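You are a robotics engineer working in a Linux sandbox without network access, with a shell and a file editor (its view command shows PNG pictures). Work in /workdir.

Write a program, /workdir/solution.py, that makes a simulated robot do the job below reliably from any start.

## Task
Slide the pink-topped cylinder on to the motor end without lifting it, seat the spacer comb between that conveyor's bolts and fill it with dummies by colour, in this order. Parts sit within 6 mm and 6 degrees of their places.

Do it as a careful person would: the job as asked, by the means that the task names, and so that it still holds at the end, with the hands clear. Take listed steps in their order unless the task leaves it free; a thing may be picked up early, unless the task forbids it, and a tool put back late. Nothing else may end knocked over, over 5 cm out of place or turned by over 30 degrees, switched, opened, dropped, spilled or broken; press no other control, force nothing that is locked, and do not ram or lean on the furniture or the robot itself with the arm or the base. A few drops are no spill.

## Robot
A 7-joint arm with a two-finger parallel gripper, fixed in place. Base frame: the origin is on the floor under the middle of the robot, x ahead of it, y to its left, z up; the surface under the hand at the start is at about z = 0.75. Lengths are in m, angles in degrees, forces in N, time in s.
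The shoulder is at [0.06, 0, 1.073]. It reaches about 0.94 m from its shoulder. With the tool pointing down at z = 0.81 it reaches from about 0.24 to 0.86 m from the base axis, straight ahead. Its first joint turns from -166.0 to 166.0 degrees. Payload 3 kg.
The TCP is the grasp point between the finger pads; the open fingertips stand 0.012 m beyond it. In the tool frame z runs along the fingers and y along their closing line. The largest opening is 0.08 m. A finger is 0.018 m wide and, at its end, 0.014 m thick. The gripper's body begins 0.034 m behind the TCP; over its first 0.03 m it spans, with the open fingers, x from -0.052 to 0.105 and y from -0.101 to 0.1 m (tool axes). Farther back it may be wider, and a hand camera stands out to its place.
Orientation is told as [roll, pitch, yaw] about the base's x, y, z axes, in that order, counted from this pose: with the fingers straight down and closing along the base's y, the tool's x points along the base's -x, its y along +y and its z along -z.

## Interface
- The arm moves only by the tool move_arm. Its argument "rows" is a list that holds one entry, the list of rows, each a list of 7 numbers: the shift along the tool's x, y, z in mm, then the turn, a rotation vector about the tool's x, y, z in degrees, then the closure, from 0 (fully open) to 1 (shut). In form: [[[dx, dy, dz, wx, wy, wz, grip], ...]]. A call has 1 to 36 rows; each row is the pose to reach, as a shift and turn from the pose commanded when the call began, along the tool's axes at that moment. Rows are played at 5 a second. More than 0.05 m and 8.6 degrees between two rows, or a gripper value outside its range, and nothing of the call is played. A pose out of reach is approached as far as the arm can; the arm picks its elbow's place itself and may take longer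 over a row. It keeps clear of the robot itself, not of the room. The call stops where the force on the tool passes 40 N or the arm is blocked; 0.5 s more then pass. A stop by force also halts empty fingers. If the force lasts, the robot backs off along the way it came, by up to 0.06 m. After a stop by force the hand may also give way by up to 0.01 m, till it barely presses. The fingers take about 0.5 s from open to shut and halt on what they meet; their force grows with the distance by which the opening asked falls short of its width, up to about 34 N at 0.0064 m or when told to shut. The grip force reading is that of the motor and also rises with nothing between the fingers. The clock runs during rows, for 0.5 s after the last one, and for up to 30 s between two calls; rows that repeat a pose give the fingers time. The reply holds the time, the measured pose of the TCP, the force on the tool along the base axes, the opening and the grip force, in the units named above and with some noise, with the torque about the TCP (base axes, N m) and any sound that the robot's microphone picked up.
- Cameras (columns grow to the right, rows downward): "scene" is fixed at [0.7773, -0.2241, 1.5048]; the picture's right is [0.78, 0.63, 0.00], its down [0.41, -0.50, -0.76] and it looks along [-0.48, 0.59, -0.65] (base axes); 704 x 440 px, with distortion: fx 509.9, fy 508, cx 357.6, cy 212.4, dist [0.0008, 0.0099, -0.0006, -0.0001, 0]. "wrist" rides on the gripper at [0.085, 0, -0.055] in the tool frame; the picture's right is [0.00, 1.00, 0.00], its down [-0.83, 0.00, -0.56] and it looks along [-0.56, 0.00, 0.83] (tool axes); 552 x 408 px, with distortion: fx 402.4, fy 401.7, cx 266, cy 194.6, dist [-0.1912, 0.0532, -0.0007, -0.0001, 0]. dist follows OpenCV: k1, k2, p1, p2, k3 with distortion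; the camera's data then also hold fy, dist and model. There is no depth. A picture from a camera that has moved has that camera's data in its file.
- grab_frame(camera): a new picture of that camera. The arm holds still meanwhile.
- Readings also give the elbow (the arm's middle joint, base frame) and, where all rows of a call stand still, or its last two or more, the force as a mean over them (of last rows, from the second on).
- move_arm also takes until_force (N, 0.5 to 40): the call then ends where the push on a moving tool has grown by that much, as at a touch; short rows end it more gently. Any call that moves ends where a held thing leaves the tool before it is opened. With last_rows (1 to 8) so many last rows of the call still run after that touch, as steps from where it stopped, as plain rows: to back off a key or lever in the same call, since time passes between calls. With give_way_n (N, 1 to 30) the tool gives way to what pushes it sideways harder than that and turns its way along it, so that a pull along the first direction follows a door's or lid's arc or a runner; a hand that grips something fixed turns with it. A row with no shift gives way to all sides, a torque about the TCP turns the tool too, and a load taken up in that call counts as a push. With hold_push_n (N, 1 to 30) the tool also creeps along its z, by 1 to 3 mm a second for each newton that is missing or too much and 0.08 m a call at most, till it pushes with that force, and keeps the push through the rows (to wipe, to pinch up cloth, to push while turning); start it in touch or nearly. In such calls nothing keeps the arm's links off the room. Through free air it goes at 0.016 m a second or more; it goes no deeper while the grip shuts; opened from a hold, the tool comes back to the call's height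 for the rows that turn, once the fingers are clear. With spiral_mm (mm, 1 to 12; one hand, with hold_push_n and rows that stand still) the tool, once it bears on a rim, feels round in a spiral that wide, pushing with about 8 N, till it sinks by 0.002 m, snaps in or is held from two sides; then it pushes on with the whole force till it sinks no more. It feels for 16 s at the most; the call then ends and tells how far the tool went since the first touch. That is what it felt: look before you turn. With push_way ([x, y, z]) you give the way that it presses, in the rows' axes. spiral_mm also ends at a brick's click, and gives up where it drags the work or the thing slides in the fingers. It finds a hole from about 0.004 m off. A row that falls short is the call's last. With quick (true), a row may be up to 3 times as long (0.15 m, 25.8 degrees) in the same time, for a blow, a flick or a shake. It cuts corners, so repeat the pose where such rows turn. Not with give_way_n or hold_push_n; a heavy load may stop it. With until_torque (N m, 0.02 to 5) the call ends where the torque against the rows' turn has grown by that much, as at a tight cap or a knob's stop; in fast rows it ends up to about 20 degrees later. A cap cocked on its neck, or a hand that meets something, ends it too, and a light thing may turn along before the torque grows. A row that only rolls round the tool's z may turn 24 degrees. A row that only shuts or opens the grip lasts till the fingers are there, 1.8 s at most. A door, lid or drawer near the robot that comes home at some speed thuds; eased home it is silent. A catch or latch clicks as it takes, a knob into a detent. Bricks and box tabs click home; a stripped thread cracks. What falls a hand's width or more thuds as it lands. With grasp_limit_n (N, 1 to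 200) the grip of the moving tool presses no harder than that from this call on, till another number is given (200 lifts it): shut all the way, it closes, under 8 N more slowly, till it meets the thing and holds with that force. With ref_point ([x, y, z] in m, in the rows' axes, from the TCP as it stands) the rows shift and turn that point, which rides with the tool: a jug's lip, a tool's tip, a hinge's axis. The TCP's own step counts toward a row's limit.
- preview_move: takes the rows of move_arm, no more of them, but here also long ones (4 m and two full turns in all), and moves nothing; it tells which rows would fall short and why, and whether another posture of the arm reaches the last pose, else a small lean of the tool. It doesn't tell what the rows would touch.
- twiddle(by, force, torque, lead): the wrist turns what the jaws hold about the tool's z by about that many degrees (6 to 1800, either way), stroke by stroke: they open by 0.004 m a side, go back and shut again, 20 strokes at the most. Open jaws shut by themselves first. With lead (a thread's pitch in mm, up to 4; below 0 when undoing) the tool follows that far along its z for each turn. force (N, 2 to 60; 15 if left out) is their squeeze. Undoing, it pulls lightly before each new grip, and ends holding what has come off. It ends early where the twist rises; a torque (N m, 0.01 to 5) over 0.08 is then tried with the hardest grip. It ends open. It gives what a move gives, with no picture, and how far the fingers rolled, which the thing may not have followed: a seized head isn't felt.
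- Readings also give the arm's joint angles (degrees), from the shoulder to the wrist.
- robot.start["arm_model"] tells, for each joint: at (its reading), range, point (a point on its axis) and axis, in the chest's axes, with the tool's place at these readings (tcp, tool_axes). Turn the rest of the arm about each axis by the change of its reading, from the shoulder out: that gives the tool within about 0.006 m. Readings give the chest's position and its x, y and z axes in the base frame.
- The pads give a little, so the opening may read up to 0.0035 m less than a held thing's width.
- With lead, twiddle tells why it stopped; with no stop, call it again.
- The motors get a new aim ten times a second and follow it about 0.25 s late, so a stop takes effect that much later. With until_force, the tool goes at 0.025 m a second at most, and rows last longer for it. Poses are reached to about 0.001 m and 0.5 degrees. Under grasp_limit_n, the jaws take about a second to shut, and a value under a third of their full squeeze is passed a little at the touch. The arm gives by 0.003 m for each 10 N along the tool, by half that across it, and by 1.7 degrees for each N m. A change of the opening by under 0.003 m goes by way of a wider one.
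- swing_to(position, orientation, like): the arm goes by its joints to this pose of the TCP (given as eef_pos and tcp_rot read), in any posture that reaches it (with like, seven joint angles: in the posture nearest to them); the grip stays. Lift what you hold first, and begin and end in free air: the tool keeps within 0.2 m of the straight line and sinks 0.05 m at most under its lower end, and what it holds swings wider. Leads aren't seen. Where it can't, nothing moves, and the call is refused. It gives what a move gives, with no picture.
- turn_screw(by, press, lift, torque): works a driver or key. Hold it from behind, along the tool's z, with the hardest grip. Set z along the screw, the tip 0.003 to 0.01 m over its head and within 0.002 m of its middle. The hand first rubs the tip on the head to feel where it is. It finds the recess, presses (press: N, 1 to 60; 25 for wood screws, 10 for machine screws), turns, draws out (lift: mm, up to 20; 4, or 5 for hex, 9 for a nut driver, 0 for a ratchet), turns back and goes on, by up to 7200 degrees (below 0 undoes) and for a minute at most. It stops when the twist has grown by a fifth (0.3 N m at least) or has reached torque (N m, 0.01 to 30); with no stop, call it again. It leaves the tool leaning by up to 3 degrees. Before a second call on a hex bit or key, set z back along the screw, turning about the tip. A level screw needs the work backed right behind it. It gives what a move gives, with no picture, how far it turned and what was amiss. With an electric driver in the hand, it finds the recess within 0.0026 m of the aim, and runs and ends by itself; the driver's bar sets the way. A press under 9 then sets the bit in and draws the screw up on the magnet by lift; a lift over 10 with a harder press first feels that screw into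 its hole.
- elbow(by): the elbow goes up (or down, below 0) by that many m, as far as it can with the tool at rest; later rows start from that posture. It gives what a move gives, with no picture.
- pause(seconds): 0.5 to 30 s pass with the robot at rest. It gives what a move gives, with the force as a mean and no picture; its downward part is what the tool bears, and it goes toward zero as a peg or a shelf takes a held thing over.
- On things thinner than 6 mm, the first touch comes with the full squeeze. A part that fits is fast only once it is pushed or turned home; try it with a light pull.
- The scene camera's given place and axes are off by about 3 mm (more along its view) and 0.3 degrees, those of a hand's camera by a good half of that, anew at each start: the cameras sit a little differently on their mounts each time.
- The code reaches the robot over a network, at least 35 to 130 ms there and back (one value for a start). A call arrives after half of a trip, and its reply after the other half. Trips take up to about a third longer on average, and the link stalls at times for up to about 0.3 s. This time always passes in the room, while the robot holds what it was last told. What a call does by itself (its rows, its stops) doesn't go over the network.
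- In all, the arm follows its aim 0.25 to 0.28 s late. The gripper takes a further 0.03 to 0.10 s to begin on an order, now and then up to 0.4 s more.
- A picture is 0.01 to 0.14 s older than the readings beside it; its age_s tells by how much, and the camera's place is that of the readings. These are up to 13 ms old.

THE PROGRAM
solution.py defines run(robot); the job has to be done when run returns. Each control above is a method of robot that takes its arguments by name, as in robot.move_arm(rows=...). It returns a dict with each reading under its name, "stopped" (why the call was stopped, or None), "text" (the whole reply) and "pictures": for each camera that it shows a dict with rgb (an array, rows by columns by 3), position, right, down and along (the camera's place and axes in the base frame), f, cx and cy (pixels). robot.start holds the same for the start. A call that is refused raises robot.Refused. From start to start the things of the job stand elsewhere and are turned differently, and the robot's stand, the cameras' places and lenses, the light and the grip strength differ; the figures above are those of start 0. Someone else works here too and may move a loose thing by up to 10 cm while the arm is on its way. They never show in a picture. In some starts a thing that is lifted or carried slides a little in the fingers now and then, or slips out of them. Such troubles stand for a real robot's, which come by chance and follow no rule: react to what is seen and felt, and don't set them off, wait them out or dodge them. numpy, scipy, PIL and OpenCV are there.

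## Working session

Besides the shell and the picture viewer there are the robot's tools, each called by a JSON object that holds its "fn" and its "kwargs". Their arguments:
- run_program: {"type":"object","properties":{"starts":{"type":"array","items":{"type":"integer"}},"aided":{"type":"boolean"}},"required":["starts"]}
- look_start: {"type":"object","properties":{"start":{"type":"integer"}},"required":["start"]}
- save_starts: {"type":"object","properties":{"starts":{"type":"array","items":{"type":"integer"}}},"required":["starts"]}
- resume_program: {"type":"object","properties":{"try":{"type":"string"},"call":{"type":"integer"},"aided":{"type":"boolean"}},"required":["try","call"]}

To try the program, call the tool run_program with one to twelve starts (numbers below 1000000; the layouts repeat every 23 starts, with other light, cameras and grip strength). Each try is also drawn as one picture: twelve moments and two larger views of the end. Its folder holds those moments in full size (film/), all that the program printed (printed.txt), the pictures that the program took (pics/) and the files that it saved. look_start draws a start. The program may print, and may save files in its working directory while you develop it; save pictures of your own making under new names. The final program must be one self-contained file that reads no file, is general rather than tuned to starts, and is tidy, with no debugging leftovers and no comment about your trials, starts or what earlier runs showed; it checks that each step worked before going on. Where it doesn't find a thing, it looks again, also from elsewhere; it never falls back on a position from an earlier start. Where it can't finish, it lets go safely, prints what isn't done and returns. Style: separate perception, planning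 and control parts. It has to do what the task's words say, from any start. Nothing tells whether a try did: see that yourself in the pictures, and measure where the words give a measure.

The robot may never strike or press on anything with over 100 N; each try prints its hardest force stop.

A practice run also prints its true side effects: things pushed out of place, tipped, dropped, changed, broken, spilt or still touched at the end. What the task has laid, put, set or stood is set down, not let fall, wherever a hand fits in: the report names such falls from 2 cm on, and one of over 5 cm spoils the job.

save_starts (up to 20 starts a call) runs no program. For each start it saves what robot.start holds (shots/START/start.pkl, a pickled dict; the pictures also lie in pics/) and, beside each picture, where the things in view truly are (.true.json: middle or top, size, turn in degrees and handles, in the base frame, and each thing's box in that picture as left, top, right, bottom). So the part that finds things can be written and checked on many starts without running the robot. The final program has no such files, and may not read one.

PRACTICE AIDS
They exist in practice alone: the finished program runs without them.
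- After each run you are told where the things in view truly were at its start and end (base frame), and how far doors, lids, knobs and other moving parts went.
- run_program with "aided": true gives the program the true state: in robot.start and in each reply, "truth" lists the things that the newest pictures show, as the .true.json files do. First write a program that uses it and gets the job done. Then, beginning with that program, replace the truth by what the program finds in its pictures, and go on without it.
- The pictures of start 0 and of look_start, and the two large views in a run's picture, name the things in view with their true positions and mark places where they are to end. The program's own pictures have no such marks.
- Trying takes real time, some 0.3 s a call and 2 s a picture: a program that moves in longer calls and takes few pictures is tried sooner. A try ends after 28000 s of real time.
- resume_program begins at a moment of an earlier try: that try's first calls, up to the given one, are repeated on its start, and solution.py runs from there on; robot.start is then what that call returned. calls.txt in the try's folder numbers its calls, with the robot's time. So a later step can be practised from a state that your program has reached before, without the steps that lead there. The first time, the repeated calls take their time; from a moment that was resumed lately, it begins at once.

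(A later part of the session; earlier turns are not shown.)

{"fn": "run_program", "kwargs": {"starts": [0,1,2,4,7,8,12,15,24,44,50,56]}}

```text
start 0: the program ran to its end; ended at 44 s after 26 calls; force stops 0; side effects: none; picture: runs/008_start0/film.png
truly, at the start (base frame, m): pink-topped cylinder middle [0.361, 0.628, 0.864], turned -45.0 degrees; spacer comb middle [0.303, 0.47, 0.771], turned -45.0 degrees; red dummy middle [0.304, 0.227, 0.785], turned 1.0 degrees; purple dummy middle [0.544, 0.247, 0.785], turned -144.0 degrees; purple dummy middle [0.517, 0.116, 0.785], turned -110.0 degrees; red dummy middle [0.412, 0.29, 0.785], turned 171.0 degrees; pink-spot cap middle [0.361, 0.628, 0.896], turned -45.0 degrees; front drive wheel middle [0.676, 0.3, 0.801], turned to 0.0 degrees (shut 0.0, open 360.0); sensor lead middle [0.68, 0.287, 0.759]
truly, at the end (base frame, m): pink-topped cylinder middle [0.361, 0.628, 0.864], turned -45.0 degrees; spacer comb middle [0.303, 0.47, 0.771], turned -45.0 degrees; red dummy middle [0.304, 0.227, 0.785], turned 1.0 degrees; purple dummy middle [0.544, 0.247, 0.785], turned -144.0 degrees; purple dummy middle [0.517, 0.116, 0.785], turned -110.0 degrees; red dummy middle [0.412, 0.29, 0.785], turned 171.0 degrees; pink-spot cap middle [0.361, 0.628, 0.896], turned -45.0 degrees; front idler wheel middle [0.34, 0.636, 0.801], turned to 0.0 degrees (shut 0.0, open 360.0); rear idler wheel middle [0.513, 0.821, 0.801], turned to 0.0 degrees (shut 0.0, open 360.0)
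truly, parts that move: front drive wheel turns from 0 (shut) to 360 (open) degrees: 0 at the start, 0 to 0 on the way, 0 at the end; power switch turns from -11 (shut) to 11 (open) degrees: 11 at the start, 11 to 11 on the way, 11 at the end; front belt selector turns from -45 (shut) to 45 (open) degrees: 0 at the start, 0 to 0 on the way, 0 at the end; rear drive wheel turns from 0 (shut) to 360 (open) degrees: 0 at the start, 0 to 0 on the way, 0 at the end; front idler wheel turns from 0 (shut) to 360 (open) degrees: 0 at the start, 0 to 0 on the way, 0 at the end; rear idler wheel turns from 0 (shut) to 360 (open) degrees: 0 at the start, 0 to 0 on the way, 0 at the end
comb [0.29688553 0.46499135 0.76987357]
2.6 [ 1.3  0.9 -0.6  0.2  0.1 -0.2] [51.9, -32.9, -2.9, 136.1, -1.4, 76.7, 7.6]
conv 1 [0.51075014 0.47129088 0.84455439] 45.2319844514687
6.1 [-1.5 -1.9  1.9 -0.  -0.2  0.4] [42.6, 13.0, -13.1, 113.6, 3.6, 54.1, -17.9]
9.4 [ 0.2 -1.1 -4.2 -0.2 -0.  -0.2] [46.2, -46.3, -6.9, 158.5, -5.6, 67.6, -1.5]
12.7 [-1.3  0.4  1.1 -0.3  0.1 -0. ] [52.1, 8.6, 7.2, 121.6, 16.0, 63.6, 43.0]
17.4 [ 1.1  1.2  0.4  0.2  0.4 -0.2] [58.6, -16.0, 0.0, 157.3, 5.5, 30.9, -23.2]
21.9 [-0.6 -0.   0.3 -0.  -0.3  0.2] [64.3, 8.6, 6.7, 122.6, -27.4, 62.4, -50.9]
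26.1 [ 1.2  0.4 -1.8 -0.3 -0.  -0. ] [48.1, 11.7, 8.7, 122.1, -2.1, 46.1, -129.3]
30.4 [-0.1  0.   1.   0.1  0.1  0.1] [60.0, 19.0, -1.3, 107.2, 0.7, 53.8, -42.0]
34.9 [-0.9  0.1  0.3 -0.1  0.1  0.2] [76.6, 21.8, -11.7, 103.5, 5.1, 55.2, 57.4]
37.4 [-0.   0.  -0.4  0.  -0.1 -0.1] [70.1, 14.8, -6.8, 111.0, 2.2, 54.4, 17.2]
0.0003 [ 1.5 -0.2 -1. ]
0.0005 [0.2 1.6 0.2]
0.001 [0.9 0.6 0.3]
-0.0003 [-0.1  0.   0.1]
-0.0005 [-0.9 -0.8  1. ]
-0.001 [-1.2 -1.  -0.7]

start 1: the program ran to its end; ended at 44 s after 26 calls; force stops 0; side effects: none; picture: runs/008_start1/film.png
truly, at the start (base frame, m): pink-topped cylinder middle [0.396, 0.734, 0.864], turned -45.0 degrees; spacer comb middle [0.339, 0.576, 0.771], turned -45.0 degrees; red dummy middle [0.453, 0.268, 0.785], turned -98.0 degrees; purple dummy middle [0.605, 0.29, 0.785], turned -112.0 degrees; purple dummy middle [0.428, 0.366, 0.785], turned -14.0 degrees; red dummy middle [0.516, 0.406, 0.785], turned -137.0 degrees; pink-spot cap middle [0.396, 0.734, 0.896], turned -45.0 degrees
truly, at the end (base frame, m): pink-topped cylinder middle [0.396, 0.734, 0.864], turned -45.0 degrees; spacer comb middle [0.339, 0.576, 0.771], turned -45.0 degrees; red dummy middle [0.453, 0.268, 0.785], turned -98.0 degrees; purple dummy middle [0.605, 0.29, 0.785], turned -112.0 degrees; purple dummy middle [0.428, 0.366, 0.785], turned -14.0 degrees; red dummy middle [0.516, 0.406, 0.785], turned -137.0 degrees; pink-spot cap middle [0.396, 0.734, 0.896], turned -45.0 degrees; front idler wheel middle [0.376, 0.742, 0.801], turned to 0.0 degrees (shut 0.0, open 360.0); rear idler wheel middle [0.548, 0.927, 0.801], turned to 0.0 degrees (shut 0.0, open 360.0)
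truly, parts that move: front drive wheel turns from 0 (shut) to 360 (open) degrees: 0 at the start, 0 to 0 on the way, 0 at the end; power switch turns from -11 (shut) to 11 (open) degrees: 11 at the start, 11 to 11 on the way, 11 at the end; front belt selector turns from -45 (shut) to 45 (open) degrees: 0 at the start, 0 to 0 on the way, 0 at the end; rear drive wheel turns from 0 (shut) to 360 (open) degrees: 0 at the start, 0 to 0 on the way, 0 at the end; rear belt selector turns from -45 (shut) to 45 (open) degrees: 0 at the start, 0 to 0 on the way, 0 at the end; front idler wheel turns from 0 (shut) to 360 (open) degrees: 0 at the start, 0 to 0 on the way, 0 at the end; rear idler wheel turns from 0 (shut) to 360 (open) degrees: 0 at the start, 0 to 0 on the way, 0 at the end
comb [0.33501066 0.57625963 0.76935907]
2.9 [-1.7 -0.1 -0.3 -0.   0.1 -0. ] [61.0, -33.4, -7.8, 136.0, -4.4, 77.0, 10.7]
conv 1 [0.54484505 0.58001983 0.84443685] 45.02818181297514
7.0 [ 2.9  0.8  0.8 -0.  -0.3  0.2] [50.9, 29.7, -17.8, 89.6, 9.8, 62.5, -14.5]
10.3 [-2.6 -0.2 -2.1 -0.2  0.3 -0.3] [60.0, -26.7, -11.4, 144.6, -6.0, 61.5, 7.9]
13.6 [-2.9 -1.6  0.5  0.2 -0.1  0.3] [64.9, 27.6, -4.6, 93.4, 18.5, 72.9, 42.9]
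18.4 [ 1.3  1.8 -0.8 -0.2 -0.1 -0.1] [61.2, 3.1, -0.4, 135.5, 4.2, 33.9, -22.3]
22.9 [ 1.6 -1.9 -0.1  0.   0.1  0.2] [70.6, 26.8, 1.0, 96.2, -25.3, 68.8, -56.6]
26.8 [-1.7  0.7 -0.1 -0.2  0.2 -0. ] [47.0, 31.6, 14.5, 92.2, -8.7, 57.4, -125.6]
31.1 [ 0.6 -1.1  0.6 -0.1 -0.2  0.2] [61.4, 40.0, -0.5, 73.4, 0.1, 66.6, -39.2]
35.7 [ 0.1 -0.   0.2  0.   0.  -0.1] [76.4, 45.1, -14.8, 66.2, 11.0, 69.9, 57.2]
38.2 [-0.2  0.5 -0.2  0.2  0.1 -0.2] [72.9, 35.3, -10.5, 79.6, 6.8, 65.5, 16.7]
0.0003 [-0.1  0.1 -0.2]
0.0005 [1.1 0.8 0.1]
0.001 [0.1 0.6 0.8]
-0.0003 [ 0.2 -0.1 -0.3]
-0.0005 [0.  0.  0.1]
-0.001 [-1.3 -1.3 -0.4]

start 2: the program ran to its end; ended at 43 s after 26 calls; force stops 0; side effects: none; picture: runs/008_start2/film.png
truly, at the start (base frame, m): pink-topped cylinder middle [0.432, 0.628, 0.864], turned -45.0 degrees; spacer comb middle [0.3, 0.364, 0.771], turned 139.0 degrees; red dummy middle [0.485, 0.324, 0.785], turned -34.0 degrees; purple dummy middle [0.579, 0.139, 0.785], turned -89.0 degrees; purple dummy middle [0.639, 0.206, 0.785], turned 158.0 degrees; red dummy middle [0.48, 0.215, 0.785], turned 167.0 degrees; pink-spot cap middle [0.432, 0.628, 0.896], turned -45.0 degrees; front idler wheel middle [0.411, 0.636, 0.801], turned to 0.0 degrees (shut 0.0, open 360.0)
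truly, at the end (base frame, m): pink-topped cylinder middle [0.432, 0.628, 0.864], turned -45.0 degrees; spacer comb middle [0.3, 0.364, 0.771], turned 139.0 degrees; red dummy middle [0.485, 0.324, 0.785], turned -34.0 degrees; purple dummy middle [0.579, 0.139, 0.785], turned -89.0 degrees; purple dummy middle [0.639, 0.206, 0.785], turned 158.0 degrees; red dummy middle [0.48, 0.215, 0.785], turned 167.0 degrees; pink-spot cap middle [0.432, 0.628, 0.896], turned -45.0 degrees; front idler wheel middle [0.411, 0.636, 0.801], turned to 0.0 degrees (shut 0.0, open 360.0); rear idler wheel middle [0.583, 0.821, 0.801], turned to 0.0 degrees (shut 0.0, open 360.0)
truly, parts that move: front idler wheel turns from 0 (shut) to 360 (open) degrees: 0 at the start, 0 to 0 on the way, 0 at the end; front drive wheel turns from 0 (shut) to 360 (open) degrees: 0 at the start, 0 to 0 on the way, 0 at the end; power switch turns from -11 (shut) to 11 (open) degrees: 11 at the start, 11 to 11 on the way, 11 at the end; front belt selector turns from -45 (shut) to 45 (open) degrees: 0 at the start, 0 to 0 on the way, 0 at the end; rear belt selector turns from -45 (shut) to 45 (open) degrees: 0 at the start, 0 to 0 on the way, 0 at the end; rear drive wheel turns from 0 (shut) to 360 (open) degrees: 0 at the start, 0 to 0 on the way, 0 at the end; rear idler wheel turns from 0 (shut) to 360 (open) degrees: 0 at the start, 0 to 0 on the way, 0 at the end
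comb [0.30048465 0.3673636  0.77343171]
2.9 [-0.9 -0.1  0.2 -0.1  0.2 -0.1] [55.7, -35.1, -11.5, 136.8, -6.9, 77.6, 12.2]
conv 1 [0.58424469 0.47183456 0.84340163] 45.03526105054863
7.0 [ 0.8 -1.  -1.6  0.2 -0.1  0.1] [47.5, 25.7, -23.8, 97.6, 11.9, 59.4, -25.5]
10.2 [-0.1  0.4  0.9 -0.1 -0.1  0.1] [50.9, -35.1, -17.9, 149.7, -11.4, 64.5, -4.0]
13.7 [ 0.3  0.2 -0.4 -0.1  0.3  0.3] [56.8, -4.8, -4.3, 138.1, 17.3, 60.3, 41.2]
18.3 [ 0.1 -0.7 -0.3  0.3 -0.1 -0.3] [61.6, -34.7, -13.0, 171.3, -7.6, 35.5, -14.1]
22.8 [-0.4  0.1  0.7 -0.1  0.1 -0.1] [72.5, -4.8, -6.9, 138.7, -26.9, 59.9, -48.5]
26.6 [ 0.3  0.2 -0.8  0.2  0.2 -0.1] [68.8, -1.1, -19.7, 138.0, -0.5, 43.3, -131.2]
30.6 [ 0.  -1.3  0.8  0.   0.2  0.1] [77.1, 28.5, -27.7, 96.7, 15.2, 58.5, -55.8]
35.1 [ 1.4  0.2 -0.2 -0.3  0.2  0.2] [94.1, 34.7, -41.3, 93.0, 24.7, 62.0, 40.8]
37.5 [-0.4 -0.1  0.   0.1 -0.   0.1] [91.1, 25.2, -37.6, 102.0, 17.8, 58.8, 1.7]
0.0003 [ 0.   0.1 -0.1]
0.0005 [ 0.5  1.1 -0.3]
0.001 [0.4 0.8 0.1]
-0.0003 [0. 0. 0.]
-0.0005 [-0.5 -0.8 -0.1]
-0.001 [-0.5 -1.2  0.1]

start 4: the program ran to its end; ended at 46 s after 26 calls; force stops 0; side effects: none; picture: runs/008_start4/film.png
truly, at the start (base frame, m): pink-topped cylinder middle [0.502, 0.628, 0.864], turned -45.0 degrees; spacer comb middle [0.411, 0.42, 0.771], turned -53.0 degrees; red dummy middle [0.755, 0.119, 0.785], turned -145.0 degrees; purple dummy middle [0.594, 0.144, 0.785], turned -25.0 degrees; purple dummy middle [0.678, 0.196, 0.785], turned -86.0 degrees; red dummy middle [0.552, 0.29, 0.785], turned -142.0 degrees; pink-spot cap middle [0.502, 0.628, 0.896], turned -45.0 degrees; front idler wheel middle [0.482, 0.636, 0.801], turned to 0.0 degrees (shut 0.0, open 360.0)
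truly, at the end (base frame, m): pink-topped cylinder middle [0.502, 0.628, 0.864], turned -45.0 degrees; spacer comb middle [0.411, 0.42, 0.771], turned -53.0 degrees; red dummy middle [0.755, 0.119, 0.785], turned -145.0 degrees; purple dummy middle [0.594, 0.144, 0.785], turned -25.0 degrees; purple dummy middle [0.678, 0.196, 0.785], turned -86.0 degrees; red dummy middle [0.552, 0.29, 0.785], turned -142.0 degrees; pink-spot cap middle [0.502, 0.628, 0.896], turned -45.0 degrees; front idler wheel middle [0.482, 0.636, 0.801], turned to 0.0 degrees (shut 0.0, open 360.0); rear idler wheel middle [0.654, 0.821, 0.801], turned to 0.0 degrees (shut 0.0, open 360.0)
truly, parts that move: front idler wheel turns from 0 (shut) to 360 (open) degrees: 0 at the start, 0 to 0 on the way, 0 at the end; front drive wheel turns from 0 (shut) to 360 (open) degrees: 0 at the start, 0 to 0 on the way, 0 at the end; front belt selector turns from -45 (shut) to 45 (open) degrees: 0 at the start, 0 to 0 on the way, 0 at the end; rear drive wheel turns from 0 (shut) to 360 (open) degrees: 0 at the start, 0 to 0 on the way, 0 at the end; rear belt selector turns from -45 (shut) to 45 (open) degrees: 0 at the start, 0 to 0 on the way, 0 at the end; rear idler wheel turns from 0 (shut) to 360 (open) degrees: 0 at the start, 0 to 0 on the way, 0 at the end
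comb [0.40537976 0.42219698 0.77032884]
3.8 [ 0.1  0.3 -0.1 -0.  -0.1  0.2] [61.6, -37.0, -20.1, 136.7, -12.2, 79.0, 16.4]
conv 1 [0.6490538  0.47138746 0.84603079] 45.397429105477144
8.2 [-1.1  1.   1.8 -0.   0.3 -0.4] [47.4, 38.6, -31.5, 79.2, 20.8, 67.7, -31.4]
11.6 [ 1.3  1.6 -0.5 -0.  -0.3  0.1] [60.4, -25.5, -31.3, 139.8, -14.6, 63.4, -7.2]
15.2 [-1.9 -1.   0.6 -0.1  0.   0.2] [68.3, 13.3, -22.3, 115.9, 22.0, 66.8, 38.2]
19.9 [-0.6  1.  -0.7  0.1 -0.1 -0.3] [71.1, -13.1, -26.2, 153.0, -5.5, 31.5, -16.2]
24.5 [ 0.5 -0.6 -0.1 -0.3  0.2 -0.1] [77.7, 12.3, -20.3, 119.0, -21.8, 60.4, -55.9]
28.5 [ 0.  -0.4  0.9  0.3 -0.1  0.1] [59.8, 15.7, -15.8, 116.2, 5.3, 48.9, -135.3]
32.5 [ 0.5  0.4  0.2  0.1 -0.1  0.2] [66.8, 35.6, -22.8, 83.8, 14.6, 63.7, -59.2]
37.1 [ 0.5  0.  -0.7 -0.   0.1 -0.5] [84.1, 39.6, -37.8, 83.3, 25.3, 65.7, 37.3]
39.7 [0.3 0.2 0.8 0.2 0.3 0.3] [80.6, 30.9, -33.4, 92.0, 18.7, 62.5, -3.4]
0.0003 [-0.1  0.1 -0.1]
0.0005 [ 0.4  0.7 -0.3]
0.001 [ 0.9 -0.2  0.2]
-0.0003 [-0.1  0.   0. ]
-0.0005 [-0.7  0.4  0. ]
-0.001 [-2.  -1.  -0.5]

start 7: the program ran to its end; ended at 44 s after 26 calls; force stops 0; side effects: none; picture: runs/008_start7/film.png
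truly, at the start (base frame, m): pink-topped cylinder middle [0.65, 0.139, 0.864], turned -90.0 degrees; spacer comb middle [0.499, 0.054, 0.771], turned -89.0 degrees; red dummy middle [0.476, -0.181, 0.785], turned 119.0 degrees; purple dummy middle [0.382, -0.121, 0.785], turned -144.0 degrees; purple dummy middle [0.399, 0.031, 0.785], turned 162.0 degrees; red dummy middle [0.486, -0.318, 0.785], turned 118.0 degrees; front drive wheel middle [0.641, -0.316, 0.801], turned to 0.0 degrees (shut 0.0, open 360.0); front belt selector middle [0.546, -0.522, 0.802], turned to 0.0 degrees (shut -45.0, open 45.0); speed table note middle [0.569, -0.421, 0.751], its own corners [[0.517, -0.371, 0.75], [0.516, -0.471, 0.75], [0.621, -0.471, 0.75], [0.622, -0.371, 0.75]], 100% lying open; sensor lead middle [0.634, -0.328, 0.759]; power switch middle [0.609, -0.51, 0.796], turned to 11.0 degrees (shut -11.0, open 11.0); rear belt selector middle [0.546, -0.588, 0.802], turned to 0.0 degrees (shut -45.0, open 45.0); pin note middle [0.662, -0.411, 0.75], its own corners [[0.638, -0.369, 0.75], [0.655, -0.458, 0.75], [0.686, -0.452, 0.75], [0.668, -0.363, 0.75]], 100% lying open; control lead middle [0.729, -0.337, 0.788]
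truly, at the end (base frame, m): pink-topped cylinder middle [0.65, 0.139, 0.864], turned -90.0 degrees; spacer comb middle [0.499, 0.054, 0.771], turned -89.0 degrees; red dummy middle [0.476, -0.181, 0.785], turned 119.0 degrees; red dummy middle [0.486, -0.318, 0.785], turned 118.0 degrees; pink-spot cap middle [0.65, 0.139, 0.896], turned -90.0 degrees; front idler wheel middle [0.641, 0.159, 0.801], turned to 0.0 degrees (shut 0.0, open 360.0); rear idler wheel middle [0.893, 0.168, 0.801], turned to 0.0 degrees (shut 0.0, open 360.0)
truly, parts that move: front drive wheel turns from 0 (shut) to 360 (open) degrees: 0 at the start, 0 to 0 on the way, 0 at the end; front belt selector turns from -45 (shut) to 45 (open) degrees: 0 at the start, 0 to 0 on the way, 0 at the end; power switch turns from -11 (shut) to 11 (open) degrees: 11 at the start, 11 to 11 on the way, 11 at the end; rear belt selector turns from -45 (shut) to 45 (open) degrees: 0 at the start, 0 to 0 on the way, 0 at the end; rear drive wheel turns from 0 (shut) to 360 (open) degrees: 0 at the start, 0 to 0 on the way, 0 at the end; front idler wheel turns from 0 (shut) to 360 (open) degrees: 0 at the start, 0 to 0 on the way, 0 at the end; rear idler wheel turns from 0 (shut) to 360 (open) degrees: 0 at the start, 0 to 0 on the way, 0 at the end
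comb [0.5009707  0.05050764 0.77180395]
2.8 [-0.3  0.2  0.2  0.   0.1  0. ] [11.7, -38.4, -17.4, 138.1, -10.9, 79.1, 9.2]
conv 1 [ 0.6433666  -0.07646174  0.84543628] 0.018454791104094957
6.2 [ 0.2 -0.1 -0.8 -0.2 -0.2 -0.1] [10.1, 9.7, -37.1, 120.6, 7.1, 51.9, -30.9]
9.6 [-0.6  0.8  0.1  0.2  0.2 -0.1] [-2.1, -57.4, -23.1, 160.7, -19.7, 75.2, -9.8]
13.1 [-1.3 -0.3 -0.2 -0.2 -0.1  0.4] [12.6, -3.5, -10.2, 136.6, 15.6, 61.9, 37.0]
17.8 [ 0.1 -0.3 -0.6 -0.2 -0.  -0.4] [13.4, -32.2, -17.9, 169.4, -10.4, 34.7, -19.6]
22.3 [-1.1 -0.5  0.1  0.1  0.2  0. ] [28.2, -4.6, -13.0, 139.0, -29.0, 57.9, -52.2]
26.2 [-0.   0.7  0.2  0.1  0.1  0. ] [24.7, 0.9, -24.9, 135.9, 0.6, 43.4, -136.5]
30.3 [-0.1 -0.9 -0.8 -0.2 -0.1 -0. ] [28.6, 6.6, -22.7, 125.7, 3.2, 48.1, -51.1]
35.0 [ 0.1 -0.6  1.1  0.   0.1  0.2] [42.6, 7.3, -28.4, 124.9, 4.5, 48.6, 51.2]
37.6 [-0.2  1.1  0.4  0.4 -0.1 -0. ] [38.8, 0.2, -27.7, 130.4, 0.7, 49.4, 10.7]
0.0003 [ 0.7  0.8 -1.1]
0.0005 [ 0.  -0.1  0. ]
0.001 [0.9 2.2 0.2]
-0.0003 [ 0.  -0.1  0. ]
-0.0005 [-0.3 -1.4  0. ]
-0.001 [-1.1 -1.   0.6]

start 8: the program ran to its end; ended at 44 s after 26 calls; force stops 0; side effects: none; picture: runs/008_start8/film.png
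truly, at the start (base frame, m): pink-topped cylinder middle [0.325, 0.664, 0.864], turned -45.0 degrees; spacer comb middle [0.224, 0.458, 0.771], turned 115.0 degrees; red dummy middle [0.469, 0.307, 0.785], turned 53.0 degrees; purple dummy middle [0.395, 0.266, 0.785], turned 134.0 degrees; purple dummy middle [0.566, 0.11, 0.785], turned 112.0 degrees; red dummy middle [0.358, 0.318, 0.785], turned 17.0 degrees; front belt selector middle [0.72, 0.123, 0.802], turned to 0.0 degrees (shut -45.0, open 45.0); rear belt selector middle [0.766, 0.077, 0.802], turned to 0.0 degrees (shut -45.0, open 45.0)
truly, at the end (base frame, m): pink-topped cylinder middle [0.325, 0.664, 0.864], turned -45.0 degrees; spacer comb middle [0.224, 0.458, 0.771], turned 115.0 degrees; red dummy middle [0.469, 0.307, 0.785], turned 53.0 degrees; purple dummy middle [0.395, 0.266, 0.785], turned 134.0 degrees; purple dummy middle [0.566, 0.11, 0.785], turned 112.0 degrees; red dummy middle [0.358, 0.318, 0.785], turned 17.0 degrees; pink-spot cap middle [0.325, 0.664, 0.896], turned -45.0 degrees; front idler wheel middle [0.305, 0.672, 0.801], turned to 0.0 degrees (shut 0.0, open 360.0); rear idler wheel middle [0.477, 0.857, 0.801], turned to 0.0 degrees (shut 0.0, open 360.0)
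truly, parts that move: front belt selector turns from -45 (shut) to 45 (open) degrees: 0 at the start, 0 to 0 on the way, 0 at the end; rear belt selector turns from -45 (shut) to 45 (open) degrees: 0 at the start, 0 to 0 on the way, 0 at the end; front drive wheel turns from 0 (shut) to 360 (open) degrees: 0 at the start, 0 to 0 on the way, 0 at the end; power switch turns from -11 (shut) to 11 (open) degrees: 11 at the start, 11 to 11 on the way, 11 at the end; rear drive wheel turns from 0 (shut) to 360 (open) degrees: 0 at the start, 0 to 0 on the way, 0 at the end; front idler wheel turns from 0 (shut) to 360 (open) degrees: 0 at the start, 0 to 0 on the way, 0 at the end; rear idler wheel turns from 0 (shut) to 360 (open) degrees: 0 at the start, 0 to 0 on the way, 0 at the end
comb [0.22696338 0.45939761 0.77010958]
3.9 [-0.   0.4 -0.3 -0.   0.2 -0.2] [28.2, -35.0, 21.6, 135.1, 12.5, 78.1, -4.9]
conv 1 [0.47593595 0.50652772 0.84497418] 44.91103514799435
7.2 [-0.9 -1.4 -0.1  0.  -0.3 -0. ] [17.8, 11.3, 17.7, 116.4, -4.3, 53.2, -7.2]
10.5 [-0.4  0.8 -0.9 -0.1  0.2  0.4] [28.4, -49.3, 17.2, 158.4, 13.7, 69.9, -10.3]
13.4 [ 0.6  0.3  0.3  0.1  0.  -0. ] [24.4, 4.2, 41.9, 129.0, 15.0, 61.0, 44.0]
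18.1 [-0.3 -0.2 -0.2  0.2 -0.2 -0.2] [41.1, -24.8, 27.6, 162.4, 24.4, 34.7, -35.9]
22.6 [ 0.1  0.4  0.8 -0.3 -0.1 -0.3] [39.8, 4.5, 38.6, 128.9, -29.3, 61.9, -47.6]
26.4 [ 0.2 -0.1 -0.6  0.2  0.2  0.1] [28.0, 8.5, 35.3, 128.2, -6.8, 45.4, -126.0]
30.9 [-0.2 -0.6  0.3  0.2 -0.1  0.1] [43.0, 22.8, 22.3, 103.5, -10.1, 55.9, -30.6]
35.4 [ 0.2 -0.5 -0.2  0.1  0.1  0.1] [60.9, 25.3, 10.5, 98.2, -5.5, 56.9, 68.4]
37.9 [-0.3  0.3  0.3  0.1  0.2  0.1] [52.9, 18.0, 16.4, 107.1, -6.0, 55.5, 27.0]
0.0003 [ 0.   0.1 -0.1]
0.0005 [1.2 0.8 0. ]
0.001 [0.7 1.3 0.3]
-0.0003 [ 0.  -0.1 -0.1]
-0.0005 [-0.5 -1.1 -0.2]
-0.001 [-1.2 -0.9 -0.3]

start 12: the program ran to its end; ended at 46 s after 26 calls; force stops 0; side effects: none; picture: runs/008_start12/film.png
truly, at the start (base frame, m): pink-topped cylinder middle [0.65, 0.139, 0.864], turned -90.0 degrees; spacer comb middle [0.403, 0.071, 0.771], turned 47.0 degrees; red dummy middle [0.472, -0.266, 0.785], turned 45.0 degrees; purple dummy middle [0.353, -0.251, 0.785], turned 106.0 degrees; purple dummy middle [0.488, -0.108, 0.785], turned 135.0 degrees; red dummy middle [0.476, -0.193, 0.785], turned -106.0 degrees; front belt selector middle [0.546, -0.522, 0.802], turned to 0.0 degrees (shut -45.0, open 45.0)
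truly, at the end (base frame, m): pink-topped cylinder middle [0.65, 0.139, 0.864], turned -90.0 degrees; spacer comb middle [0.403, 0.071, 0.771], turned 47.0 degrees; red dummy middle [0.472, -0.266, 0.785], turned 45.0 degrees; purple dummy middle [0.353, -0.251, 0.785], turned 106.0 degrees; purple dummy middle [0.488, -0.108, 0.785], turned 135.0 degrees; red dummy middle [0.476, -0.193, 0.785], turned -106.0 degrees; pink-spot cap middle [0.65, 0.139, 0.896], turned -90.0 degrees; front idler wheel middle [0.641, 0.159, 0.801], turned to 0.0 degrees (shut 0.0, open 360.0); rear idler wheel middle [0.893, 0.168, 0.801], turned to 0.0 degrees (shut 0.0, open 360.0)
truly, parts that move: front belt selector turns from -45 (shut) to 45 (open) degrees: 0 at the start, 0 to 0 on the way, 0 at the end; front drive wheel turns from 0 (shut) to 360 (open) degrees: 0 at the start, 0 to 0 on the way, 0 at the end; power switch turns from -11 (shut) to 11 (open) degrees: 11 at the start, 11 to 11 on the way, 11 at the end; rear belt selector turns from -45 (shut) to 45 (open) degrees: 0 at the start, 0 to 0 on the way, 0 at the end; rear drive wheel turns from 0 (shut) to 360 (open) degrees: 0 at the start, 0 to 0 on the way, 0 at the end; front idler wheel turns from 0 (shut) to 360 (open) degrees: 0 at the start, 0 to 0 on the way, 0 at the end; rear idler wheel turns from 0 (shut) to 360 (open) degrees: 0 at the start, 0 to 0 on the way, 0 at the end
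comb [0.40262195 0.06767076 0.7703388 ]
3.8 [-0.4  0.1 -0.  -0.2 -0.1  0.2] [6.9, -36.9, -10.3, 138.2, -6.5, 78.5, 5.3]
conv 1 [ 0.64837071 -0.07563032  0.84477094] 0.15557993284339486
7.2 [-0.5  0.1 -0.5  0.3 -0.1 -0.1] [1.7, 9.3, -28.2, 120.1, 5.8, 52.0, -29.9]
10.5 [-0.3 -0.1 -1.3 -0.   0.4 -0.1] [-6.8, -55.9, -18.7, 161.5, -16.0, 73.3, -13.0]
13.7 [-0.1 -0.5 -0.4  0.  -0.2  0.1] [5.0, -19.3, 1.1, 153.4, 17.0, 61.2, 36.0]
20.4 [ 0.3 -0.3 -0.1 -0.2  0.   0.1] [-52.2, -85.5, 63.6, 173.9, 71.0, 86.2, -76.6]
24.8 [-0.2  0.3  0.7  0.3 -0.2 -0.1] [-54.2, -80.8, 77.8, 152.1, 51.8, 77.0, -113.1]
28.6 [-0.3 -0.3 -0.3 -0.3  0.1 -0. ] [-72.5, -51.3, 75.0, 148.9, 57.0, 64.6, -178.6]
32.8 [ 0.5 -0.7 -0.7  0.3 -0.4  0.3] [-97.0, -62.2, 87.4, 119.5, 63.9, 79.1, -89.9]
37.4 [-0.2 -0.3 -0.1  0.1  0.4 -0.2] [-90.0, -74.4, 82.9, 118.2, 73.0, 88.3, 11.1]
39.9 [-0.   0.6 -0.1  0.2  0.1 -0.2] [-87.7, -69.1, 80.7, 124.0, 67.8, 85.8, -32.6]
0.0003 [0.1 0.  0. ]
0.0005 [0.8 0.5 0.1]
0.001 [ 1.3 -0.1 -0.2]
-0.0003 [-0.8  1.1 -0.1]
-0.0005 [-0.7 -0.7  0.1]
-0.001 [-0.3 -1.6  0.2]

start 15: the program ran to its end; ended at 43 s after 26 calls; force stops 0; side effects: none; picture: runs/008_start15/film.png
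truly, at the start (base frame, m): pink-topped cylinder middle [0.502, 0.628, 0.864], turned -45.0 degrees; spacer comb middle [0.436, 0.356, 0.771], turned 175.0 degrees; red dummy middle [0.602, 0.204, 0.785], turned 7.0 degrees; purple dummy middle [0.753, 0.199, 0.785], turned -41.0 degrees; purple dummy middle [0.672, 0.239, 0.785], turned 125.0 degrees; red dummy middle [0.691, 0.111, 0.785], turned 103.0 degrees
truly, at the end (base frame, m): pink-topped cylinder middle [0.502, 0.628, 0.864], turned -45.0 degrees; spacer comb middle [0.436, 0.356, 0.771], turned 175.0 degrees; purple dummy middle [0.753, 0.199, 0.785], turned -41.0 degrees; red dummy middle [0.691, 0.111, 0.785], turned 103.0 degrees; pink-spot cap middle [0.502, 0.628, 0.896], turned -45.0 degrees; front idler wheel middle [0.482, 0.636, 0.801], turned to 0.0 degrees (shut 0.0, open 360.0); rear idler wheel middle [0.654, 0.821, 0.801], turned to 0.0 degrees (shut 0.0, open 360.0)
truly, parts that move: front drive wheel turns from 0 (shut) to 360 (open) degrees: 0 at the start, 0 to 0 on the way, 0 at the end; power switch turns from -11 (shut) to 11 (open) degrees: 11 at the start, 11 to 11 on the way, 11 at the end; front belt selector turns from -45 (shut) to 45 (open) degrees: 0 at the start, 0 to 0 on the way, 0 at the end; rear drive wheel turns from 0 (shut) to 360 (open) degrees: 0 at the start, 0 to 0 on the way, 0 at the end; rear belt selector turns from -45 (shut) to 45 (open) degrees: 0 at the start, 0 to 0 on the way, 0 at the end; front idler wheel turns from 0 (shut) to 360 (open) degrees: 0 at the start, 0 to 0 on the way, 0 at the end; rear idler wheel turns from 0 (shut) to 360 (open) degrees: 0 at the start, 0 to 0 on the way, 0 at the end
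comb [0.43908519 0.36339049 0.77108016]
2.5 [-0.9  0.3 -0.5 -0.   0.1 -0.2] [14.5, -36.1, 11.0, 137.7, 6.6, 78.0, -2.4]
conv 1 [0.65166489 0.47222796 0.84195515] 44.97793574139473
6.4 [ 2.  -1.9 -0.2 -0.  -0.3  0.2] [15.9, 36.3, 11.8, 78.4, -7.8, 66.4, -16.5]
9.6 [-1.2  1.2 -0.1 -0.2  0.   0.2] [12.8, -22.6, 12.7, 141.0, 5.4, 61.1, -23.2]
13.4 [ 0.7 -2.4 -0.1  0.4  0.2  0.2] [15.7, 10.1, 25.1, 120.8, 12.8, 62.9, 44.1]
18.1 [-1.1 -0.8  1.   0.1 -0.2 -0.4] [22.3, -16.7, 18.0, 156.4, 14.6, 33.0, -31.1]
22.6 [-0.   0.3  0.1  0.   0.1  0.2] [27.3, 9.4, 24.9, 122.3, -30.4, 63.0, -50.2]
26.5 [ 1.  -1.4 -0.  -0.   0.1 -0.2] [11.4, 13.4, 26.7, 120.8, -8.1, 47.6, -126.5]
30.1 [ 0.4  0.1  0.2 -0.1 -0.3  0. ] [35.8, 35.3, 17.3, 83.4, -11.5, 63.1, -44.7]
34.5 [ 0.1 -0.8 -0.8  0.1 -0.1  0.1] [52.8, 34.6, 3.8, 83.1, -2.3, 62.4, 51.9]
37.0 [-0.2  1.3  0.6  0.1  0.2 -0.1] [44.6, 27.6, 10.1, 92.1, -5.3, 60.4, 11.3]
0.0003 [-0.6  1.1 -0.1]
0.0005 [ 0.8  0.4 -0.3]
0.001 [0.8 0.2 0.1]
-0.0003 [-0.1  0.1  0.2]
-0.0005 [-0.6 -0.3  0.1]
-0.001 [-1.3 -0.8 -0.3]

start 24: the program ran to its end; ended at 44 s after 26 calls; force stops 0; side effects: none; picture: runs/008_start24/film.png
truly, at the start (base frame, m): pink-topped cylinder middle [0.396, 0.734, 0.864], turned -45.0 degrees; spacer comb middle [0.338, 0.576, 0.771], turned -45.0 degrees; red dummy middle [0.452, 0.269, 0.785], turned -98.0 degrees; purple dummy middle [0.605, 0.29, 0.785], turned -111.0 degrees; purple dummy middle [0.428, 0.366, 0.785], turned -14.0 degrees; red dummy middle [0.516, 0.406, 0.785], turned -137.0 degrees; pink-spot cap middle [0.396, 0.734, 0.896], turned -45.0 degrees; front idler wheel middle [0.376, 0.742, 0.801], turned to 0.0 degrees (shut 0.0, open 360.0)
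truly, at the end (base frame, m): pink-topped cylinder middle [0.396, 0.734, 0.864], turned -45.0 degrees; spacer comb middle [0.338, 0.576, 0.771], turned -45.0 degrees; red dummy middle [0.452, 0.269, 0.785], turned -98.0 degrees; purple dummy middle [0.605, 0.29, 0.785], turned -111.0 degrees; purple dummy middle [0.428, 0.366, 0.785], turned -14.0 degrees; red dummy middle [0.516, 0.406, 0.785], turned -137.0 degrees; pink-spot cap middle [0.396, 0.734, 0.896], turned -45.0 degrees; front idler wheel middle [0.376, 0.742, 0.801], turned to 0.0 degrees (shut 0.0, open 360.0); rear idler wheel middle [0.548, 0.927, 0.801], turned to 0.0 degrees (shut 0.0, open 360.0)
truly, parts that move: front idler wheel turns from 0 (shut) to 360 (open) degrees: 0 at the start, 0 to 0 on the way, 0 at the end; front drive wheel turns from 0 (shut) to 360 (open) degrees: 0 at the start, 0 to 0 on the way, 0 at the end; power switch turns from -11 (shut) to 11 (open) degrees: 11 at the start, 11 to 11 on the way, 11 at the end; front belt selector turns from -45 (shut) to 45 (open) degrees: 0 at the start, 0 to 0 on the way, 0 at the end; rear drive wheel turns from 0 (shut) to 360 (open) degrees: 0 at the start, 0 to 0 on the way, 0 at the end; rear belt selector turns from -45 (shut) to 45 (open) degrees: 0 at the start, 0 to 0 on the way, 0 at the end; rear idler wheel turns from 0 (shut) to 360 (open) degrees: 0 at the start, 0 to 0 on the way, 0 at the end
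comb [0.33751198 0.56772432 0.77005854]
3.7 [ 1.  -0.2 -0.4  0.1 -0.   0. ] [76.2, -35.1, -20.3, 135.5, -11.7, 78.1, 17.5]
conv 1 [0.54465567 0.57937531 0.84460333] 45.20737451937942
7.7 [-1.7  0.5 -0.7 -0.2 -0.1  0.1] [62.8, 31.7, -32.7, 90.9, 18.3, 63.0, -19.8]
10.9 [ 0.4 -0.2  0.9  0.  -0.1 -0. ] [75.5, -28.7, -26.1, 143.4, -13.6, 63.6, 13.2]
13.9 [ 0.3  0.6  0.2  0.2  0.  -0.1] [79.0, 27.9, -22.4, 95.3, 26.3, 74.3, 37.9]
18.5 [ 0.5  0.7  1.3  0.1  0.  -0.2] [79.0, 1.8, -19.0, 136.9, 5.9, 34.0, -23.7]
22.9 [ 0.4  0.6  0.2 -0.3  0.2  0. ] [85.3, 26.8, -17.0, 98.0, -17.3, 65.8, -61.5]
26.8 [ 0.5  0.4 -0.7  0.1 -0.1  0.1] [61.9, 29.6, -3.7, 94.2, 2.1, 56.2, -131.9]
31.0 [-0.7  0.2  0.5  0.2 -0.3 -0. ] [71.9, 41.2, -16.1, 73.0, 11.3, 67.7, -44.9]
35.4 [-0.  -1.   0.   0.1  0.1 -0.1] [86.4, 47.5, -30.8, 66.8, 23.4, 71.4, 51.5]
37.8 [-0.3  0.5  0.3  0.1 -0.1 -0.1] [85.1, 37.5, -27.4, 79.8, 17.8, 67.0, 10.5]
0.0003 [ 0.   0.  -0.1]
0.0005 [ 0.2  1.1 -0.1]
0.001 [ 2.   1.  -0.4]
-0.0003 [-0.1  0.1 -0.1]
-0.0005 [-1.1 -1.2  0.3]
-0.001 [-1.  -0.9 -0.1]

start 44: the program ran to its end; ended at 43 s after 26 calls; force stops 0; side effects: none; picture: runs/008_start44/film.png
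truly, at the start (base frame, m): pink-topped cylinder middle [0.432, 0.558, 0.864], turned -45.0 degrees; spacer comb middle [0.383, 0.382, 0.771], turned -47.0 degrees; red dummy middle [0.332, 0.291, 0.785], turned 156.0 degrees; purple dummy middle [0.52, 0.139, 0.785], turned 49.0 degrees; purple dummy middle [0.53, 0.217, 0.785], turned 57.0 degrees; red dummy middle [0.666, 0.072, 0.785], turned 54.0 degrees
truly, at the end (base frame, m): pink-topped cylinder middle [0.432, 0.558, 0.864], turned -45.0 degrees; spacer comb middle [0.383, 0.382, 0.771], turned -47.0 degrees; red dummy middle [0.332, 0.291, 0.785], turned 156.0 degrees; purple dummy middle [0.52, 0.139, 0.785], turned 49.0 degrees; purple dummy middle [0.53, 0.217, 0.785], turned 57.0 degrees; red dummy middle [0.666, 0.072, 0.785], turned 54.0 degrees; pink-spot cap middle [0.432, 0.558, 0.896], turned -45.0 degrees; front idler wheel middle [0.411, 0.565, 0.801], turned to 0.0 degrees (shut 0.0, open 360.0); rear idler wheel middle [0.583, 0.75, 0.801], turned to 0.0 degrees (shut 0.0, open 360.0)
truly, parts that move: front drive wheel turns from 0 (shut) to 360 (open) degrees: 0 at the start, 0 to 0 on the way, 0 at the end; power switch turns from -11 (shut) to 11 (open) degrees: 11 at the start, 11 to 11 on the way, 11 at the end; front belt selector turns from -45 (shut) to 45 (open) degrees: 0 at the start, 0 to 0 on the way, 0 at the end; rear belt selector turns from -45 (shut) to 45 (open) degrees: 0 at the start, 0 to 0 on the way, 0 at the end; rear drive wheel turns from 0 (shut) to 360 (open) degrees: 0 at the start, 0 to 0 on the way, 0 at the end; front idler wheel turns from 0 (shut) to 360 (open) degrees: 0 at the start, 0 to 0 on the way, 0 at the end; rear idler wheel turns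 from 0 (shut) to 360 (open) degrees: 0 at the start, 0 to 0 on the way, 0 at the end
comb [0.38993634 0.37980275 0.76992527]
2.4 [ 0.4 -0.5  0.4  0.1  0.1  0.1] [26.2, -34.9, 6.1, 137.2, 3.7, 77.5, 1.1]
conv 1 [0.57602424 0.40451099 0.84685403] 45.05497875320487
6.0 [-2.5  0.8 -0.2 -0.2 -0.2 -0.3] [20.9, 17.2, 0.5, 107.0, -0.4, 55.9, -23.2]
9.3 [ 1.   2.5 -1.7  0.1  0.2  0.3] [21.5, -40.9, -0.4, 154.9, -0.1, 65.8, -24.1]
13.0 [-0.4 -0.2  0.5  0.  -0.2 -0. ] [24.5, 5.8, 20.8, 125.8, 15.3, 62.5, 42.4]
17.7 [ 1.7 -0.5 -0.6 -0.2 -0.1 -0.1] [32.7, -19.6, 12.6, 160.2, 12.5, 32.0, -29.5]
22.2 [-0.8 -0.9  0.5 -0.1  0.1 -0. ] [36.8, 5.8, 20.2, 126.7, -28.6, 61.4, -50.2]
26.2 [ 0.3  0.3 -0.7  0.1 -0.1  0.1] [23.7, 9.9, 19.0, 125.0, -4.7, 45.7, -128.6]
29.9 [ 0.2  0.   1.5  0.3 -0.   0. ] [36.3, 16.9, 14.7, 110.5, -5.1, 53.4, -46.6]
34.4 [-0.4  0.6 -1.1  0.1  0.4  0. ] [51.1, 16.4, 7.2, 111.3, -2.9, 52.2, 54.7]
37.0 [ 0.5  0.5 -0.4  0.2 -0.1 -0.3] [44.3, 10.7, 10.9, 116.6, -2.2, 53.0, 11.6]
0.0003 [ 0.5  0.9 -0.1]
0.0005 [-0.1  0.   0. ]
0.001 [1.2 0.8 0.3]
-0.0003 [ 0.  -0.1  0. ]
-0.0005 [-0.4 -0.5  0. ]
-0.001 [-1.5 -1.4  1. ]

start 50: the program ran to its end; ended at 44 s after 26 calls; force stops 0; side effects: none; picture: runs/008_start50/film.png
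truly, at the start (base frame, m): pink-topped cylinder middle [0.502, 0.628, 0.864], turned -45.0 degrees; spacer comb middle [0.411, 0.42, 0.771], turned -53.0 degrees; red dummy middle [0.755, 0.119, 0.785], turned -145.0 degrees; purple dummy middle [0.594, 0.144, 0.785], turned -25.0 degrees; purple dummy middle [0.678, 0.196, 0.785], turned -86.0 degrees; red dummy middle [0.552, 0.29, 0.785], turned -142.0 degrees; pink-spot cap middle [0.502, 0.628, 0.896], turned -45.0 degrees
truly, at the end (base frame, m): pink-topped cylinder middle [0.502, 0.628, 0.864], turned -45.0 degrees; spacer comb middle [0.411, 0.42, 0.771], turned -53.0 degrees; red dummy middle [0.755, 0.119, 0.785], turned -145.0 degrees; purple dummy middle [0.678, 0.196, 0.785], turned -86.0 degrees; pink-spot cap middle [0.502, 0.628, 0.896], turned -45.0 degrees; front idler wheel middle [0.482, 0.636, 0.801], turned to 0.0 degrees (shut 0.0, open 360.0); rear idler wheel middle [0.654, 0.821, 0.801], turned to 0.0 degrees (shut 0.0, open 360.0)
truly, parts that move: front drive wheel turns from 0 (shut) to 360 (open) degrees: 0 at the start, 0 to 0 on the way, 0 at the end; power switch turns from -11 (shut) to 11 (open) degrees: 11 at the start, 11 to 11 on the way, 11 at the end; front belt selector turns from -45 (shut) to 45 (open) degrees: 0 at the start, 0 to 0 on the way, 0 at the end; rear drive wheel turns from 0 (shut) to 360 (open) degrees: 0 at the start, 0 to 0 on the way, 0 at the end; rear belt selector turns from -45 (shut) to 45 (open) degrees: 0 at the start, 0 to 0 on the way, 0 at the end; front idler wheel turns from 0 (shut) to 360 (open) degrees: 0 at the start, 0 to 0 on the way, 0 at the end; rear idler wheel turns from 0 (shut) to 360 (open) degrees: 0 at the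 start, 0 to 0 on the way, 0 at the end
comb [0.40671761 0.41560904 0.76971565]
2.8 [-1.1  0.4  0.3  0.1 -0.1  0.3] [62.2, -37.6, -21.0, 136.8, -12.7, 79.2, 16.8]
conv 1 [0.64891154 0.47506623 0.84997587] 44.839281719336384
7.2 [-0.4  1.8  2.4 -0.1 -0.1 -0.4] [48.0, 39.0, -32.4, 78.1, 21.0, 68.9, -30.6]
10.5 [ 1.2  2.3 -2.6 -0.1  0.1  0.1] [61.6, -26.0, -31.8, 139.8, -15.1, 63.3, -5.7]
14.2 [-1.8 -1.2 -1.6 -0.   0.1  0.1] [70.3, 12.9, -24.8, 117.1, 22.4, 66.3, 37.8]
18.9 [-0.8  1.  -0.4  0.1  0.  -0.1] [70.1, -13.9, -26.0, 153.9, -5.9, 31.3, -16.2]
23.4 [-0.2 -1.2  1.5  0.1 -0.   0.2] [81.8, 12.1, -25.0, 119.5, -20.8, 60.8, -56.8]
27.3 [-0.7  1.9  0.3  0.   0.  -0.1] [60.3, 15.6, -17.0, 116.7, 6.0, 48.5, -135.5]
31.3 [-1.1 -1.   0.9  0.   0.   0.5] [69.1, 36.3, -25.8, 82.9, 16.6, 64.6, -59.8]
35.8 [ 0.3  0.  -0.8  0.2  0.1 -0.3] [85.5, 41.3, -40.4, 81.4, 27.7, 67.2, 37.0]
38.3 [ 0.8 -0.6  0.1 -0.   0.1 -0. ] [82.8, 32.7, -36.5, 90.0, 20.8, 64.2, -3.3]
0.0003 [ 0.   0.  -0.1]
0.0005 [1.5 0.6 0.5]
0.001 [0.6 1.3 0.1]
-0.0003 [0. 0. 0.]
-0.0005 [ 0.1 -0.9  0.1]
-0.001 [-1.9 -1.3 -0.2]

start 56: the program ran to its end; ended at 44 s after 26 calls; force stops 0; side effects: none; picture: runs/008_start56/film.png
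truly, at the start (base frame, m): pink-topped cylinder middle [0.467, 0.522, 0.864], turned -45.0 degrees; spacer comb middle [0.354, 0.313, 0.771], turned -35.0 degrees; red dummy middle [0.511, 0.167, 0.785], turned -68.0 degrees; purple dummy middle [0.634, 0.023, 0.785], turned 17.0 degrees; purple dummy middle [0.734, -0.021, 0.785], turned -103.0 degrees; red dummy middle [0.577, 0.201, 0.785], turned 61.0 degrees; pink-spot cap middle [0.467, 0.522, 0.896], turned -45.0 degrees; front idler wheel middle [0.447, 0.53, 0.801], turned to 0.0 degrees (shut 0.0, open 360.0)
truly, at the end (base frame, m): pink-topped cylinder middle [0.467, 0.522, 0.864], turned -45.0 degrees; spacer comb middle [0.354, 0.313, 0.771], turned -35.0 degrees; red dummy middle [0.511, 0.167, 0.785], turned -68.0 degrees; purple dummy middle [0.634, 0.023, 0.785], turned 17.0 degrees; purple dummy middle [0.734, -0.021, 0.785], turned -103.0 degrees; red dummy middle [0.577, 0.201, 0.785], turned 61.0 degrees; pink-spot cap middle [0.467, 0.522, 0.896], turned -45.0 degrees; front idler wheel middle [0.447, 0.53, 0.801], turned to 0.0 degrees (shut 0.0, open 360.0); rear idler wheel middle [0.619, 0.715, 0.801], turned to 0.0 degrees (shut 0.0, open 360.0)
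truly, parts that move: front idler wheel turns from 0 (shut) to 360 (open) degrees: 0 at the start, 0 to 0 on the way, 0 at the end; front drive wheel turns from 0 (shut) to 360 (open) degrees: 0 at the start, 0 to 0 on the way, 0 at the end; power switch turns from -11 (shut) to 11 (open) degrees: 11 at the start, 11 to 11 on the way, 11 at the end; front belt selector turns from -45 (shut) to 45 (open) degrees: 0 at the start, 0 to 0 on the way, 0 at the end; rear drive wheel turns from 0 (shut) to 360 (open) degrees: 0 at the start, 0 to 0 on the way, 0 at the end; rear belt selector turns from -45 (shut) to 45 (open) degrees: 0 at the start, 0 to 0 on the way, 0 at the end; rear idler wheel turns from 0 (shut) to 360 (open) degrees: 0 at the start, 0 to 0 on the way, 0 at the end
comb [0.36181151 0.31120105 0.7706159 ]
2.7 [ 0.6 -0.   0.7  0.2  0.2  0.1] [47.5, -36.3, -14.0, 137.3, -8.2, 78.2, 12.0]
conv 1 [0.61554895 0.3668689  0.84677664] 44.96175926532712
6.5 [-1.8 -1.  -0.6  0.  -0.3 -0.4] [41.2, 23.9, -27.1, 100.2, 12.3, 59.2, -35.0]
9.8 [-0.4  4.2 -1.2 -0.3  0.2  0.4] [39.0, -38.5, -23.2, 150.7, -15.8, 66.0, -18.5]
13.7 [-1.4 -1.1  0.2 -0.1 -0.3 -0.3] [46.1, -5.1, -4.6, 138.7, 17.5, 60.7, 40.6]
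18.4 [-1.7 -0.5 -0.6  0.2  0.1  0. ] [50.6, -35.6, -14.0, 172.3, -8.5, 35.2, -15.4]
22.9 [ 0.   1.5  0.7 -0.1 -0.1 -0.4] [62.3, -5.0, -7.4, 139.6, -27.6, 59.3, -48.2]
26.8 [-1.2  1.4 -1.3  0.2 -0.   0.3] [59.3, -1.3, -21.0, 138.9, -0.9, 42.5, -132.0]
30.5 [ 0.4 -0.7  1.2  0.3 -0.1  0.3] [67.7, 17.5, -24.1, 110.8, 8.9, 53.7, -61.0]
35.0 [ 0.5  0.8  0.6  0.1  0.3 -0.2] [86.3, 18.7, -35.9, 112.0, 13.4, 53.1, 39.0]
37.5 [-0.2 -0.8 -2.2  0.3  0.1 -0.3] [80.1, 11.6, -31.5, 117.7, 7.9, 52.6, -0.5]
0.0003 [ 0.   0.1 -0.1]
0.0005 [ 1.   0.2 -0.2]
0.001 [0.5 1.4 1.1]
-0.0003 [ 0.1  0.  -1.2]
-0.0005 [-1.2 -0.4  1.3]
-0.001 [-0.4 -1.5  0. ]
```

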